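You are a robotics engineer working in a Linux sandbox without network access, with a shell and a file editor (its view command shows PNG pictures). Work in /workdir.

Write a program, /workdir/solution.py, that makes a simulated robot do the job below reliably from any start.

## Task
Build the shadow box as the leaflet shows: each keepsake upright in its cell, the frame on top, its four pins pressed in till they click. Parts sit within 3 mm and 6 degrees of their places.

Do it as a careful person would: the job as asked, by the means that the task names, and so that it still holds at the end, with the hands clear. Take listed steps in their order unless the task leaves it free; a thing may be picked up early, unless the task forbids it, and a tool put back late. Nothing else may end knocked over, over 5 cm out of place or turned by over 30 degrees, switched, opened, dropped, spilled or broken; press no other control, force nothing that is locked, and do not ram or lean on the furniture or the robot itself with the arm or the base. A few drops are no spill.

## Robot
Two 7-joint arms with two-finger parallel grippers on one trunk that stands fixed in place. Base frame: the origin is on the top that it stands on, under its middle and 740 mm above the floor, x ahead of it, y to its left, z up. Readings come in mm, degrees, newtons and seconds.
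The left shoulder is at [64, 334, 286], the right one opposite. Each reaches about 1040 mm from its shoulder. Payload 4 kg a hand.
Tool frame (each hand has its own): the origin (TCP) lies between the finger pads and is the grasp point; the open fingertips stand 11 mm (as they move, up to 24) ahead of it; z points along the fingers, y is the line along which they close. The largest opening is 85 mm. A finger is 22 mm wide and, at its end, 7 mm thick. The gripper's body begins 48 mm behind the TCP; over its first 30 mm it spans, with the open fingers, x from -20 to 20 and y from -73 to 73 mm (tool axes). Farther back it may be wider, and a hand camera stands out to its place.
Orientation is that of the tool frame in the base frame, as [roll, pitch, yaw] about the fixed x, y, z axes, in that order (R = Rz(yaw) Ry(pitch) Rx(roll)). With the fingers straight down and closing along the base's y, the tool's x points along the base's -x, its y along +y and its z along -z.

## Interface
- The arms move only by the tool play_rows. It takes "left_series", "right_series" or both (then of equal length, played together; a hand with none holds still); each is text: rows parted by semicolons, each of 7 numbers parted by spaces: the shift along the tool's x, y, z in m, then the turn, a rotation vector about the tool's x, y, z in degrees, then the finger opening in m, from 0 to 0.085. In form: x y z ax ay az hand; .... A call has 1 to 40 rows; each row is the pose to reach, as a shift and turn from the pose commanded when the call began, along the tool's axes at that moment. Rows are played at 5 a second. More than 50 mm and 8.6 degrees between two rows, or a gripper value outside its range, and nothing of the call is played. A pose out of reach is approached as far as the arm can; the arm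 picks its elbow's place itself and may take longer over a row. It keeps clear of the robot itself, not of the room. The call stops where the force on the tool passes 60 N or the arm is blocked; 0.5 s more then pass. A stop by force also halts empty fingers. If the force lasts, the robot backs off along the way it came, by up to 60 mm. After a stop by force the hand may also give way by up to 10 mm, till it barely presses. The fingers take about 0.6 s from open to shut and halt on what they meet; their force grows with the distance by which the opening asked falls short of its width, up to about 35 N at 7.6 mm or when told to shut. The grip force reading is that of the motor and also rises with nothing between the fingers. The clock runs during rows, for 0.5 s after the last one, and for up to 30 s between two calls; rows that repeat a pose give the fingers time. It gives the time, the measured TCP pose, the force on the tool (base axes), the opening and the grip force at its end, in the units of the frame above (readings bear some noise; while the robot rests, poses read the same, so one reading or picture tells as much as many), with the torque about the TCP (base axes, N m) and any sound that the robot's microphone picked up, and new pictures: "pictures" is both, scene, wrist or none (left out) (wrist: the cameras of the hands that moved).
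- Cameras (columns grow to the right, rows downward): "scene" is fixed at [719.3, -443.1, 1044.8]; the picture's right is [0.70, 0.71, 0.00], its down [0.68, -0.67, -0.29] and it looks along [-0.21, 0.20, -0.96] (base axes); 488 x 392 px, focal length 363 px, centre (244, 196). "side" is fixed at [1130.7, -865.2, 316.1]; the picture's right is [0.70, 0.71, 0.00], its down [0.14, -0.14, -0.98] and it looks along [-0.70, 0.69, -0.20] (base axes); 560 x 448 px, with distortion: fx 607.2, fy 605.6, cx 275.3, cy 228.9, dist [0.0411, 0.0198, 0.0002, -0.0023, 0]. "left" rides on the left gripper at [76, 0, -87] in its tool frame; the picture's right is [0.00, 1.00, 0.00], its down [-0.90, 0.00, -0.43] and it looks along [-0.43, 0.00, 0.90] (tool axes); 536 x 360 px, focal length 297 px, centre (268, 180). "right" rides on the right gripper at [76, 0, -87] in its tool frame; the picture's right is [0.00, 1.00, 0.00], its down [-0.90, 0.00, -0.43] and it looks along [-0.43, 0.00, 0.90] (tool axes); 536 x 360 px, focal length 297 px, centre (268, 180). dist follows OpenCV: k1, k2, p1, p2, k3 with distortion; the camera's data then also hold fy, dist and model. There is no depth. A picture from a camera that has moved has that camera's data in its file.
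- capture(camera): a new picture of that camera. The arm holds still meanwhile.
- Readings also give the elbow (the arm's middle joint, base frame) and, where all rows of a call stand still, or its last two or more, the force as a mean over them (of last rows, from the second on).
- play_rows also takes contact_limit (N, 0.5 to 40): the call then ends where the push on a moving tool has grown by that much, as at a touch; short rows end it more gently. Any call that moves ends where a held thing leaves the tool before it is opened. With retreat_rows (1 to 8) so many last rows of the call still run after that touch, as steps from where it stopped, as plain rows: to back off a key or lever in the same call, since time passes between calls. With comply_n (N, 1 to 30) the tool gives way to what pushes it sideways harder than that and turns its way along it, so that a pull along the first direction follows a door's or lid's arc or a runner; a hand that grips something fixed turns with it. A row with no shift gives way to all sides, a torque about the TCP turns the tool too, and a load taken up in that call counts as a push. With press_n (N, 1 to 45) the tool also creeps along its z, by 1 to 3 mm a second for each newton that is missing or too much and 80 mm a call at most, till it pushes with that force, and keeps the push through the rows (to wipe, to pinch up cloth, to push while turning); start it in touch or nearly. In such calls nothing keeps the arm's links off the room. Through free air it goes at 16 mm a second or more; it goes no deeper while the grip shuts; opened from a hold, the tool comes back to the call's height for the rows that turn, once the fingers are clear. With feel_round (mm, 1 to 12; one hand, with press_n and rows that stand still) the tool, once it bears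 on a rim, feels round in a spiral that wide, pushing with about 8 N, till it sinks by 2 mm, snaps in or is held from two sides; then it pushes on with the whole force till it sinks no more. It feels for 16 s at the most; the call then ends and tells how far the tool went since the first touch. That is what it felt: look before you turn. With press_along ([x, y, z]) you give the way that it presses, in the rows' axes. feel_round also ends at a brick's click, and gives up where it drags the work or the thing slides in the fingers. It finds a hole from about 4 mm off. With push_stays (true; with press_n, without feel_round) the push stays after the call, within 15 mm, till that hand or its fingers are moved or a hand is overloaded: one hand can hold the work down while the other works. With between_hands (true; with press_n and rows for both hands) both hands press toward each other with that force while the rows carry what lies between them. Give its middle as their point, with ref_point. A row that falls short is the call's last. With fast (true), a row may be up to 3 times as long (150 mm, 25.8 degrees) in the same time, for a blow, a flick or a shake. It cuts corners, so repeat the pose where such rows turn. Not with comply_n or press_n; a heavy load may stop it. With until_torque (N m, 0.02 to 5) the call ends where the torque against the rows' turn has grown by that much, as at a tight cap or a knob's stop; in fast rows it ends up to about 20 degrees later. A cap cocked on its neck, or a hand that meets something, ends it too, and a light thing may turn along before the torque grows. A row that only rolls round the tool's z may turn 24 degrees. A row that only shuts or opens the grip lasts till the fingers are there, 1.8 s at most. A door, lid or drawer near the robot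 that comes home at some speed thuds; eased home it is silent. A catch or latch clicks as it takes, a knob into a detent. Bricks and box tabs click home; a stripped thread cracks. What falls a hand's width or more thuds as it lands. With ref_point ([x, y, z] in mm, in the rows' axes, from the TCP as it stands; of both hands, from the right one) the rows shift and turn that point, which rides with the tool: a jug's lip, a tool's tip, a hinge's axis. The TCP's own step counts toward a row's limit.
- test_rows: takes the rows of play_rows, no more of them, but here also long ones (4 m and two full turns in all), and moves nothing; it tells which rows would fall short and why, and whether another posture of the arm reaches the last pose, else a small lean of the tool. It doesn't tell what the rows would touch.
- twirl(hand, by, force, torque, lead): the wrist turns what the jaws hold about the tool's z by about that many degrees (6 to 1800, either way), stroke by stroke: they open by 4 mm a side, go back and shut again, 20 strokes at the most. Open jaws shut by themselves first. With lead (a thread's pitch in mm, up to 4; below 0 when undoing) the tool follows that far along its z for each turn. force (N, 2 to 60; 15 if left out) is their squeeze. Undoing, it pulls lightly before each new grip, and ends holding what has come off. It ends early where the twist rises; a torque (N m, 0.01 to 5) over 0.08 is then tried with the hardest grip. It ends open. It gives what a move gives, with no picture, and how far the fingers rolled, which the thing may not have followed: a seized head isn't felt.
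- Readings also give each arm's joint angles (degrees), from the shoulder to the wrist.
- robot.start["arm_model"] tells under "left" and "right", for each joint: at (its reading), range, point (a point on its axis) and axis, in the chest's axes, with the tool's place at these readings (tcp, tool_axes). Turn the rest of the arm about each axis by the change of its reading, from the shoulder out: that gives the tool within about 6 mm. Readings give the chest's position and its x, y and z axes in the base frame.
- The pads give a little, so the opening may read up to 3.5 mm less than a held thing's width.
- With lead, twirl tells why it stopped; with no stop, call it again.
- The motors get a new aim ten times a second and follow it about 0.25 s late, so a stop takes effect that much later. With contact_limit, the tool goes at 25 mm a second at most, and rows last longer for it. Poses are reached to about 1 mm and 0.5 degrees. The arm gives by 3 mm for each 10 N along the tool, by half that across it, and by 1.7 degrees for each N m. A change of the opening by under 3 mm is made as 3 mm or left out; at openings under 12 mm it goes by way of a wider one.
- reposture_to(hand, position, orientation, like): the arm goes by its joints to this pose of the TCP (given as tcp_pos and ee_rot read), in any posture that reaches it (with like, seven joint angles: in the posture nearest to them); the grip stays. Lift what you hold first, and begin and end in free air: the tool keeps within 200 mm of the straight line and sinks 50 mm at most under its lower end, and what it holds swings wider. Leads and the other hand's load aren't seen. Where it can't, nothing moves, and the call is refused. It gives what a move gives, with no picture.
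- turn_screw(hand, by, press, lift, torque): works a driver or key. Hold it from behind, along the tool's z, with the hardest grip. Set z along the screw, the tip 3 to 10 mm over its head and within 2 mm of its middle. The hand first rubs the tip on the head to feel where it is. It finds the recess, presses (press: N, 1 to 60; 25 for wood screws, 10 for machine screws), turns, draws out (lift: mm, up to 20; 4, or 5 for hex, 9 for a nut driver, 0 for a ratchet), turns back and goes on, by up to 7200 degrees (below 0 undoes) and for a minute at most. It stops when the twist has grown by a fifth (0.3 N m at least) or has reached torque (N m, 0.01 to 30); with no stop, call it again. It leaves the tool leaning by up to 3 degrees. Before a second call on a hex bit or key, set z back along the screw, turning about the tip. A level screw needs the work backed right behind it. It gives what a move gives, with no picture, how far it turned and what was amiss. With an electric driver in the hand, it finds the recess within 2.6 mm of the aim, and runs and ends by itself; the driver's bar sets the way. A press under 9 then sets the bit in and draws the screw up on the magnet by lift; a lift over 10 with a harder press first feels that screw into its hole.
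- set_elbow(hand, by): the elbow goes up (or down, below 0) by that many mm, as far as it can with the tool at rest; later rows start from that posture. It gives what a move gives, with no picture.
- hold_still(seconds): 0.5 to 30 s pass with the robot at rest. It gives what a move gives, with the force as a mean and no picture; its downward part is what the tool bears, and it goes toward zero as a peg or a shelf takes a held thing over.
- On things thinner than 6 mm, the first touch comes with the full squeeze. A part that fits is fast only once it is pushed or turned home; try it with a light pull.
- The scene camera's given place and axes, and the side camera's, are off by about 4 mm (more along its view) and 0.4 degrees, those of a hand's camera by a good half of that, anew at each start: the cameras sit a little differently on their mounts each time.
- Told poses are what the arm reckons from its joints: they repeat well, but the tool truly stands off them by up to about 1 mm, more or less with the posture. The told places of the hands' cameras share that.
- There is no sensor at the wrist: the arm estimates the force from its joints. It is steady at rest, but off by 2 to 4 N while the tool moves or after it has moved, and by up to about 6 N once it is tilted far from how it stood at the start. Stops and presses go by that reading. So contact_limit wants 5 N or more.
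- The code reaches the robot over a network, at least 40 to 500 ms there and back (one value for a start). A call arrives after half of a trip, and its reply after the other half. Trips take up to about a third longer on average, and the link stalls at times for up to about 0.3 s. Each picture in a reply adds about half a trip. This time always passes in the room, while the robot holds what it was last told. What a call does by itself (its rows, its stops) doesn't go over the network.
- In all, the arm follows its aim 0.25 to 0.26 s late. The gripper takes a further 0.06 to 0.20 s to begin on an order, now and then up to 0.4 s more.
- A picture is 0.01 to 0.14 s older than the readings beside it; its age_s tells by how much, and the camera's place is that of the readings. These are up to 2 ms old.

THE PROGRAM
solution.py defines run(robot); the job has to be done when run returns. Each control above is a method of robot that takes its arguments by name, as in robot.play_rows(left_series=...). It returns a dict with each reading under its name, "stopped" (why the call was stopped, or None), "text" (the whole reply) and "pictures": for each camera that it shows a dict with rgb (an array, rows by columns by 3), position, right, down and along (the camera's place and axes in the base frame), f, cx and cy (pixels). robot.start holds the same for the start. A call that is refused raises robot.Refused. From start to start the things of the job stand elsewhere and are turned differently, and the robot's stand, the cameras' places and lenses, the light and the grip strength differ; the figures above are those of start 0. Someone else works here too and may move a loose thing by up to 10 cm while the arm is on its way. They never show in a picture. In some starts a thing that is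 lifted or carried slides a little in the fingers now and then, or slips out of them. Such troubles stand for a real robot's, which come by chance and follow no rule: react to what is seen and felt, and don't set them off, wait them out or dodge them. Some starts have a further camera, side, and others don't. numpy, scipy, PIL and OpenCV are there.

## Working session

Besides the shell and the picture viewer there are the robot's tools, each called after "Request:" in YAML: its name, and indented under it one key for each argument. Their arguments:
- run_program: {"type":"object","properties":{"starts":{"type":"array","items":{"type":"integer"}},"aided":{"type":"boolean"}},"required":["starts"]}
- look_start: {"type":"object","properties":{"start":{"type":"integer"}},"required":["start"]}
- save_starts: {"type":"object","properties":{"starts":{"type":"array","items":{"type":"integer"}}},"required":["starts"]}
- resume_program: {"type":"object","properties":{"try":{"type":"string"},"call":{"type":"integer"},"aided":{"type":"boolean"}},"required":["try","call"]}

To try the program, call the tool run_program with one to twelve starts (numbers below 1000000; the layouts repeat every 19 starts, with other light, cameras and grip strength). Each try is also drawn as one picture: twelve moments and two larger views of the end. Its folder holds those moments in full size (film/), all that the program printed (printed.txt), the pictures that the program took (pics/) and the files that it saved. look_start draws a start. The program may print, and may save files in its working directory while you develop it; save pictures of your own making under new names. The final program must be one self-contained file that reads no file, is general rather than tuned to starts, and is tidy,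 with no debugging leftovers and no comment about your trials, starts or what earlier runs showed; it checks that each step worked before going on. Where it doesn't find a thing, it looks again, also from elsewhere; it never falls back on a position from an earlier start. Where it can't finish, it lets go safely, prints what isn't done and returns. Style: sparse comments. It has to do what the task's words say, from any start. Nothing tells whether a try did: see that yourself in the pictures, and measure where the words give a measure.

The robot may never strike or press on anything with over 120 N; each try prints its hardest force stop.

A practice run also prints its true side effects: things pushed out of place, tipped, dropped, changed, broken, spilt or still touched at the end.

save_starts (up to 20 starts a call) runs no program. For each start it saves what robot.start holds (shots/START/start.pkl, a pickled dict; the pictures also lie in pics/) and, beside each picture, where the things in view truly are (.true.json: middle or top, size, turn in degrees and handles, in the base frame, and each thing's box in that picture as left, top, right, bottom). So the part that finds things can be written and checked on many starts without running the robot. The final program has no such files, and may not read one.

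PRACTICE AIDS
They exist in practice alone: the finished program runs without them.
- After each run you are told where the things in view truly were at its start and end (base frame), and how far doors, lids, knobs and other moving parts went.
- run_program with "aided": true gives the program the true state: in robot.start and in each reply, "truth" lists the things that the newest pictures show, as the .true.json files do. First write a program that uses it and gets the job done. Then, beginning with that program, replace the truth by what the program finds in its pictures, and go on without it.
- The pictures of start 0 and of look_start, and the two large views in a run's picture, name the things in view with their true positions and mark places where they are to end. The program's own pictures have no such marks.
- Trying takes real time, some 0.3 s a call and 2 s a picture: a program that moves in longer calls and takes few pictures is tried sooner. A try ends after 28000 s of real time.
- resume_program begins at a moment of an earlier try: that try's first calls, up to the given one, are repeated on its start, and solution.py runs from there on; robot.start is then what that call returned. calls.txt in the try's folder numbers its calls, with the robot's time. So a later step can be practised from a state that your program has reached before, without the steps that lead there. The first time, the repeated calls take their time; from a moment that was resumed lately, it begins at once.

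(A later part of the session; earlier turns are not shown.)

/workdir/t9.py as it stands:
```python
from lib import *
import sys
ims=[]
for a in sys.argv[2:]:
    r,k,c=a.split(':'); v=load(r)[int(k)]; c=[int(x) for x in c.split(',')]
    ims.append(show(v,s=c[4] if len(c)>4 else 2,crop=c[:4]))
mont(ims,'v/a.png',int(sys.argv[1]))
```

View /workdir/start0/pics/000_scene.png

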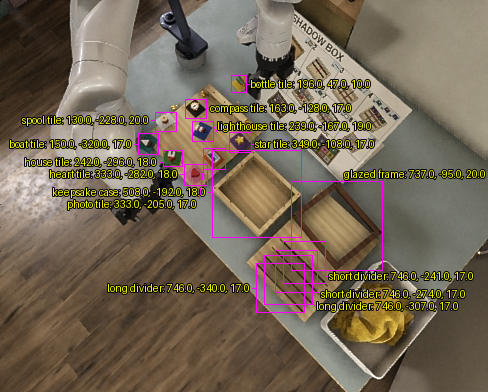

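```bash
cd /workdir && for d in runs/034*; do awk -v d=$d '/^STEP/{n=$3} /seated\/look_at/{v=$1} /^  seated/{print substr(d,6), n, v, $0}' $d/log.txt; done
```

```text
034_start13 lighthouse #34   seated [-0. -0. -0.] 0.00 0.06 0.08
034_start14 lighthouse #33   seated [ 0.51 -1.16  0.43] 0.47 0.94 0.14
034_start14 star #36   seated [-0.45 -0.18  1.98] 0.41 0.91 0.03
034_start14 boat #39   seated [-0.72 -1.18 -0.08] 0.28 0.95 0.39
034_start14 compass #42   seated [-0.59  1.26 -0.11] 0.35 0.53 0.39
034_start14 heart #45   seated [1.04 0.86 0.51] 0.44 0.95 0.08
034_start14 bottle #54   seated [-0.62 -0.89 -0.08] 0.37 0.84 0.21
034_start14 house #57   seated [ 0.42 -0.55 -0.48] 0.47 0.86 0.33
034_start14 photo #60   seated [ 0.5   0.64 -0.08] 0.24 0.95 0.16
034_start14 spool #65   seated [-1.47  0.91  0.05] 0.81 0.97 0.97
034_start19 lighthouse #34   seated [ 0.36 -1.51 -0.24] 0.22 0.96 0.15
034_start19 star #43   seated [-0.97  0.75  0.16] 0.38 0.95 0.03
034_start3 lighthouse #38   seated [-0.23 -1.17  0.25] 0.16 0.88 0.15
034_start3 star #41   seated [-1.04  0.47  0.21] 0.12 0.91 0.04
034_start3 boat #44   seated [-1.27 -0.67  0.03] 0.10 0.95 0.39
034_start3 compass #50   seated [0.23 0.09 2.52] 0.37 0.40 0.79
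034_start5 lighthouse #37   seated [1.55 0.07 2.99] 0.09 0.46 0.47
034_start5 star #41   seated [0.61 0.69 0.07] 0.32 0.88 0.04
034_start5 boat #45   seated [ 0.1  -1.01 -0.2 ] 0.07 0.94 0.40
034_start5 compass #49   seated [ 0.45 -0.24  0.03] 0.36 0.79 0.39
034_start5 heart #53   seated [-0.56  0.45 -0.17] 0.10 0.92 0.08
034_start5 bottle #57   seated [-0.89 -0.    0.1 ] 0.16 0.79 0.19
034_start5 house #61   seated [-0.25  0.57 -1.22] 0.15 0.87 0.32
034_start5 photo #65   seated [0.07 0.13 1.31] 0.19 0.85 0.18
034_start5 spool #69   seated [-0.96  1.45 -0.83] 0.68 0.99 0.99
034_start6 lighthouse #34   seated [ 0.19 -1.27  0.28] 0.02 0.87 0.14
034_start6 star #40   seated [0.34 0.28 0.04] 0.10 0.75 0.43
034_start6 boat #44   seated [ 0.01 -1.25 -0.1 ] 0.11 0.92 0.39
034_start6 compass #47   seated [ 0.39 -0.73  0.64] 0.50 0.83 0.40
034_start6 heart #50   seated [-0.18  0.88 -0.12] 0.21 0.89 0.16
034_start6 bottle #54   seated [ 0.36 -0.14 -0.08] 0.22 0.83 0.19
034_start6 house #57   seated [-0.44  0.86 -0.32] 0.31 0.89 0.30
034_start6 photo #60   seated [0.43 1.01 0.25] 0.22 0.68 0.15
034_start6 spool #63   seated [0.67 0.68 0.85] 0.14 0.65 0.65
034_start8 lighthouse #35   seated [ 0.19 -0.41 -2.55] 0.39 0.95 0.14
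034_start8 star #39   seated [ 0.69 -0.8  -0.25] 0.39 0.75 0.03
```

```bash
cd /workdir && diff -r src src_ctx6 && echo same; rm -f v/a.png; python3 t9.py 4 034_start6:40:188,60,348,200 034_start6:63:188,60,348,200 034_start5:37:188,60,348,200 034_start14:42:188,60,348,200 034_start3:50:188,60,348,200 034_start6:60:188,60,348,200 034_start8:39:188,60,348,200 034_start14:33:188,60,348,200
```

```text
same
```

View /workdir/v/a.png

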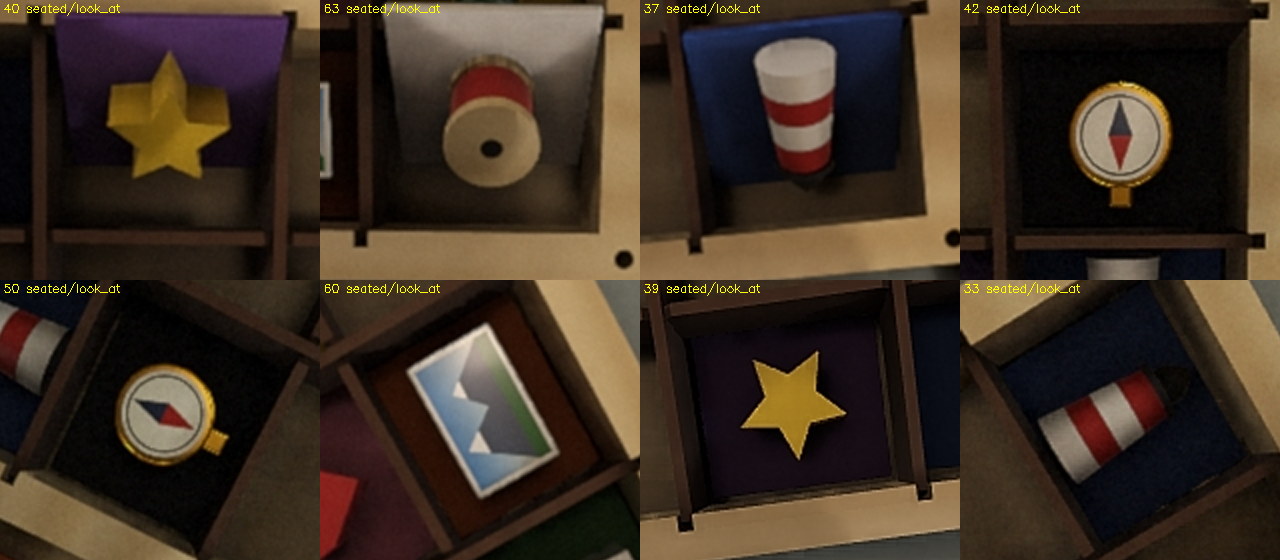

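```bash
cd /workdir && for r in 034_start5 034_start6 034_start14; do echo == $r; grep -E "insert_pin|in hand|hole|   in -?[0-9]|SETBACK" runs/$r/log.txt | awk '/insert_pin/{p=1} p' | cut -c1-130 | head -24; done
```

```text
== 034_start5
    #89 insert_pin/hover r call 502
  in hand [ 1.01  0.13 -0.49  0.02  4.   -0.  ] 0.77 33.04 12.80
  hole [0.55 1.07] 1.00 10.00
   in -1.3 at [ 552.9 -273.1   80.6] err [ 0.   0.3  0.1  0.4  0.5 -0.2] F [ 1.3 -2.8  0.5] w 12.80 stopped in row 8 (right hand):
    #90 insert_pin/hover r call 507
  in hand [-0.28  0.12 -0.08 -0.17  1.62 -0.  ] 0.83 37.36 12.80
  hole [-0.02 -0.23] 1.00 11.00
   in -0.8 at [ 552.8 -273.2   80.7] err [ 0.   0.4  0.1 -0.1  0.2 -0.3] F [ 1.5 -3.5 -0.7] w 12.80 stopped in row 8 (right hand):
    #91 insert_pin/hover r call 512
  in hand [ 0.22 -0.09  0.01 -0.53 -2.11 -0.  ] 0.80 36.62 12.80
  hole [0.08 0.36] 1.00 10.00
   in -1.0 at [ 552.1 -273.    80.2] err [ 0.1 -0.3  0.4 -0.   0.4 -0.3] F [ 1.9 -5.4  0. ] w 12.80 stopped in row 8 (right hand):
    #92 insert_pin/hover r call 517
  in hand [-0.19  0.15 -0.07  0.14  1.52  0.  ] 0.90 40.32 12.80
  hole [ 0.16 -0.29] 1.00 9.00
   in -0.5 at [ 552.7 -273.6   80.3] err [-0.   0.1 -0.1  0.2  0.4  0.1] F [ 2.6 -3.9 -1.4] w 12.80 stopped in row 8 (right hand):
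SETBACK a pin it does not go into its hole
    #96 insert_pin/hover r call 541
  in hand [ 0.69 -0.09 -0.39 -0.29  3.2   0.  ] 0.90 44.97 12.80
  hole [0.1  0.22] 1.00 10.00
   in -0.6 at [ 553.2 -274.6   79.1] err [-0.2  0.  -0.9  0.1  0.2 -0.1] F [ 0.9 -4.1 -0.2] w 12.80 stopped in row 7 (right hand):
    #97 insert_pin/hover r call 546
  in hand [-0.08 -0.14 -0.05 -0.64  1.88  0.  ] 0.94 42.47 12.80
  hole [0.21 0.5 ] 1.00 10.00
== 034_start6
    #82 insert_pin/hover r call 403
  in hand [ 0.02  0.47 -0.17  1.34  3.62 -0.  ] 0.93 38.87 12.90
  hole [-0.57  0.53] 1.00 12.00
   in 11.8 at [ 480.9 -279.6   66.8] err [ 1.2 -0.  -0.2 -0.   0.  -0.2] F [-1.9 -1.3  4.7] w 12.90  
    #86 insert_pin/hover r call 431
  in hand [-0.31  0.48 -0.43  0.46 -5.36  0.  ] 0.69 31.71 12.90
  hole [ 1.48 -1.23] 1.00 16.00
   in -0.8 at [ 659.1 -102.2   93.3] err [ 3.1  0.9  0.3  0.   0.7 -0.1] F [-1.1 -1.5  0.8] w 12.90 stopped in row 10 (right hand)
    #87 insert_pin/hover r call 436
  in hand [ 0.81 -0.46 -0.1  -0.79 -4.3   0.  ] 0.82 28.00 12.90
  hole [0.24 0.39] 1.00 3.00
    #89 insert_pin/hover r call 440
  in hand [ 2.18 -0.03  0.35 -0.31  2.84  0.  ] 0.76 35.17 12.90
  hole [-1.09 -0.44] 1.00 2.00
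    #91 insert_pin/hover r call 444
  in hand [-1.04  0.05 -0.08  0.02 -2.72  0.  ] 0.83 34.00 12.90
  hole [-0.78 -0.15] 1.00 1.00
    #93 insert_pin/hover r call 448
  in hand [ 0.67  0.02  0.22  0.03  2.69 -0.  ] 0.76 34.73 12.90
  hole [ 0.57 -1.85] 0.50 1.00
    #95 insert_pin/hover r call 452
  in hand [-1.1   0.32 -0.3  -0.21 -4.01  0.  ] 0.98 28.29 12.90
  hole [ 0.84 -0.55] 0.86 6.00
SETBACK a pin the case does not stay in sight
== 034_start14
    #74 insert_pin/hover r call 385
  in hand [ 0.42 -0.07  0.11 -1.57  0.39 -0.  ] 0.77 40.69 12.80
  hole [-0.11 -0.11] 1.00 14.00
   in 11.3 at [ 599.6 -317.9   81.7] err [-0.3  0.4 -1.7  0.1  0.1 -0.2] F [-1.1  0.   3.1] w 12.80  
    #78 insert_pin/hover r call 408
  in hand [-0.08 -0.37  0.38  0.7   1.78 -0.  ] 0.79 42.75 12.80
  hole [ 0.95 -0.09] 1.00 16.00
   in 10.8 at [ 441.6 -126.4   82. ] err [ 0.1  0.7 -2.3  0.3 -0.2  0.1] F [ 0.  -1.   5.3] w 12.80  
    #82 insert_pin/hover r call 431
  in hand [ 3.19  0.05 -4.26 -0.33 -3.23 -0.  ] 0.79 41.12 12.80
  hole [-0.02 -0.76] 1.00 16.00
   in 3.4 at [ 606.2 -129.8   94. ] err [ 1.1 -0.3  0.1 -0.2 -0.1  0.1] F [-0.4 -0.7  0.8] w 12.80 stopped in row 11 (right hand):
    #83 insert_pin/hover r call 436
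  in hand [ 3.37  0.34 -5.21 -0.31  1.09 -0.  ] 0.65 35.65 12.80
  hole [-0.22  0.16] 1.00 16.00
   in 8.6 at [ 608.5 -127.1   93.9] err [ 1.   0.3 -4.4 -0.1  0.2  0.2] F [-1.6 -0.9  9.2] w 12.80  
SETBACK a pin it is not in its hole
    #88 insert_pin/hover r call 463
  in hand [-0.69  0.01 -0.06  0.95 -0.39  0.  ] 0.98 61.49 12.80
  hole [0.41 0.02] 1.00 13.00
   in 8.7 at [ 445.1 -333.7   70.1] err [ 4.1  0.2 -1.5 -0.1  0.5 -0.1] F [-4.5 -1.6 13. ] w 12.80  
    #97 insert_pin/hover r call 509
  in hand [-0.6  -0.33  0.17 -0.07  0.98 -0.  ] 1.00 60.00 12.80
  hole [ 2.41 -0.76] 0.33 4.00
```

```bash
cd /workdir && rm -f v/a.png; python3 t9.py 4 034_start5:89:188,130,348,290 034_start5:96:188,130,348,290 034_start6:82:188,130,348,290 034_start6:87:188,130,348,290 034_start14:74:188,130,348,290 034_start14:82:188,130,348,290 034_start14:88:188,130,348,290 034_start14:97:188,130,348,290
```

```text
(no output)
```

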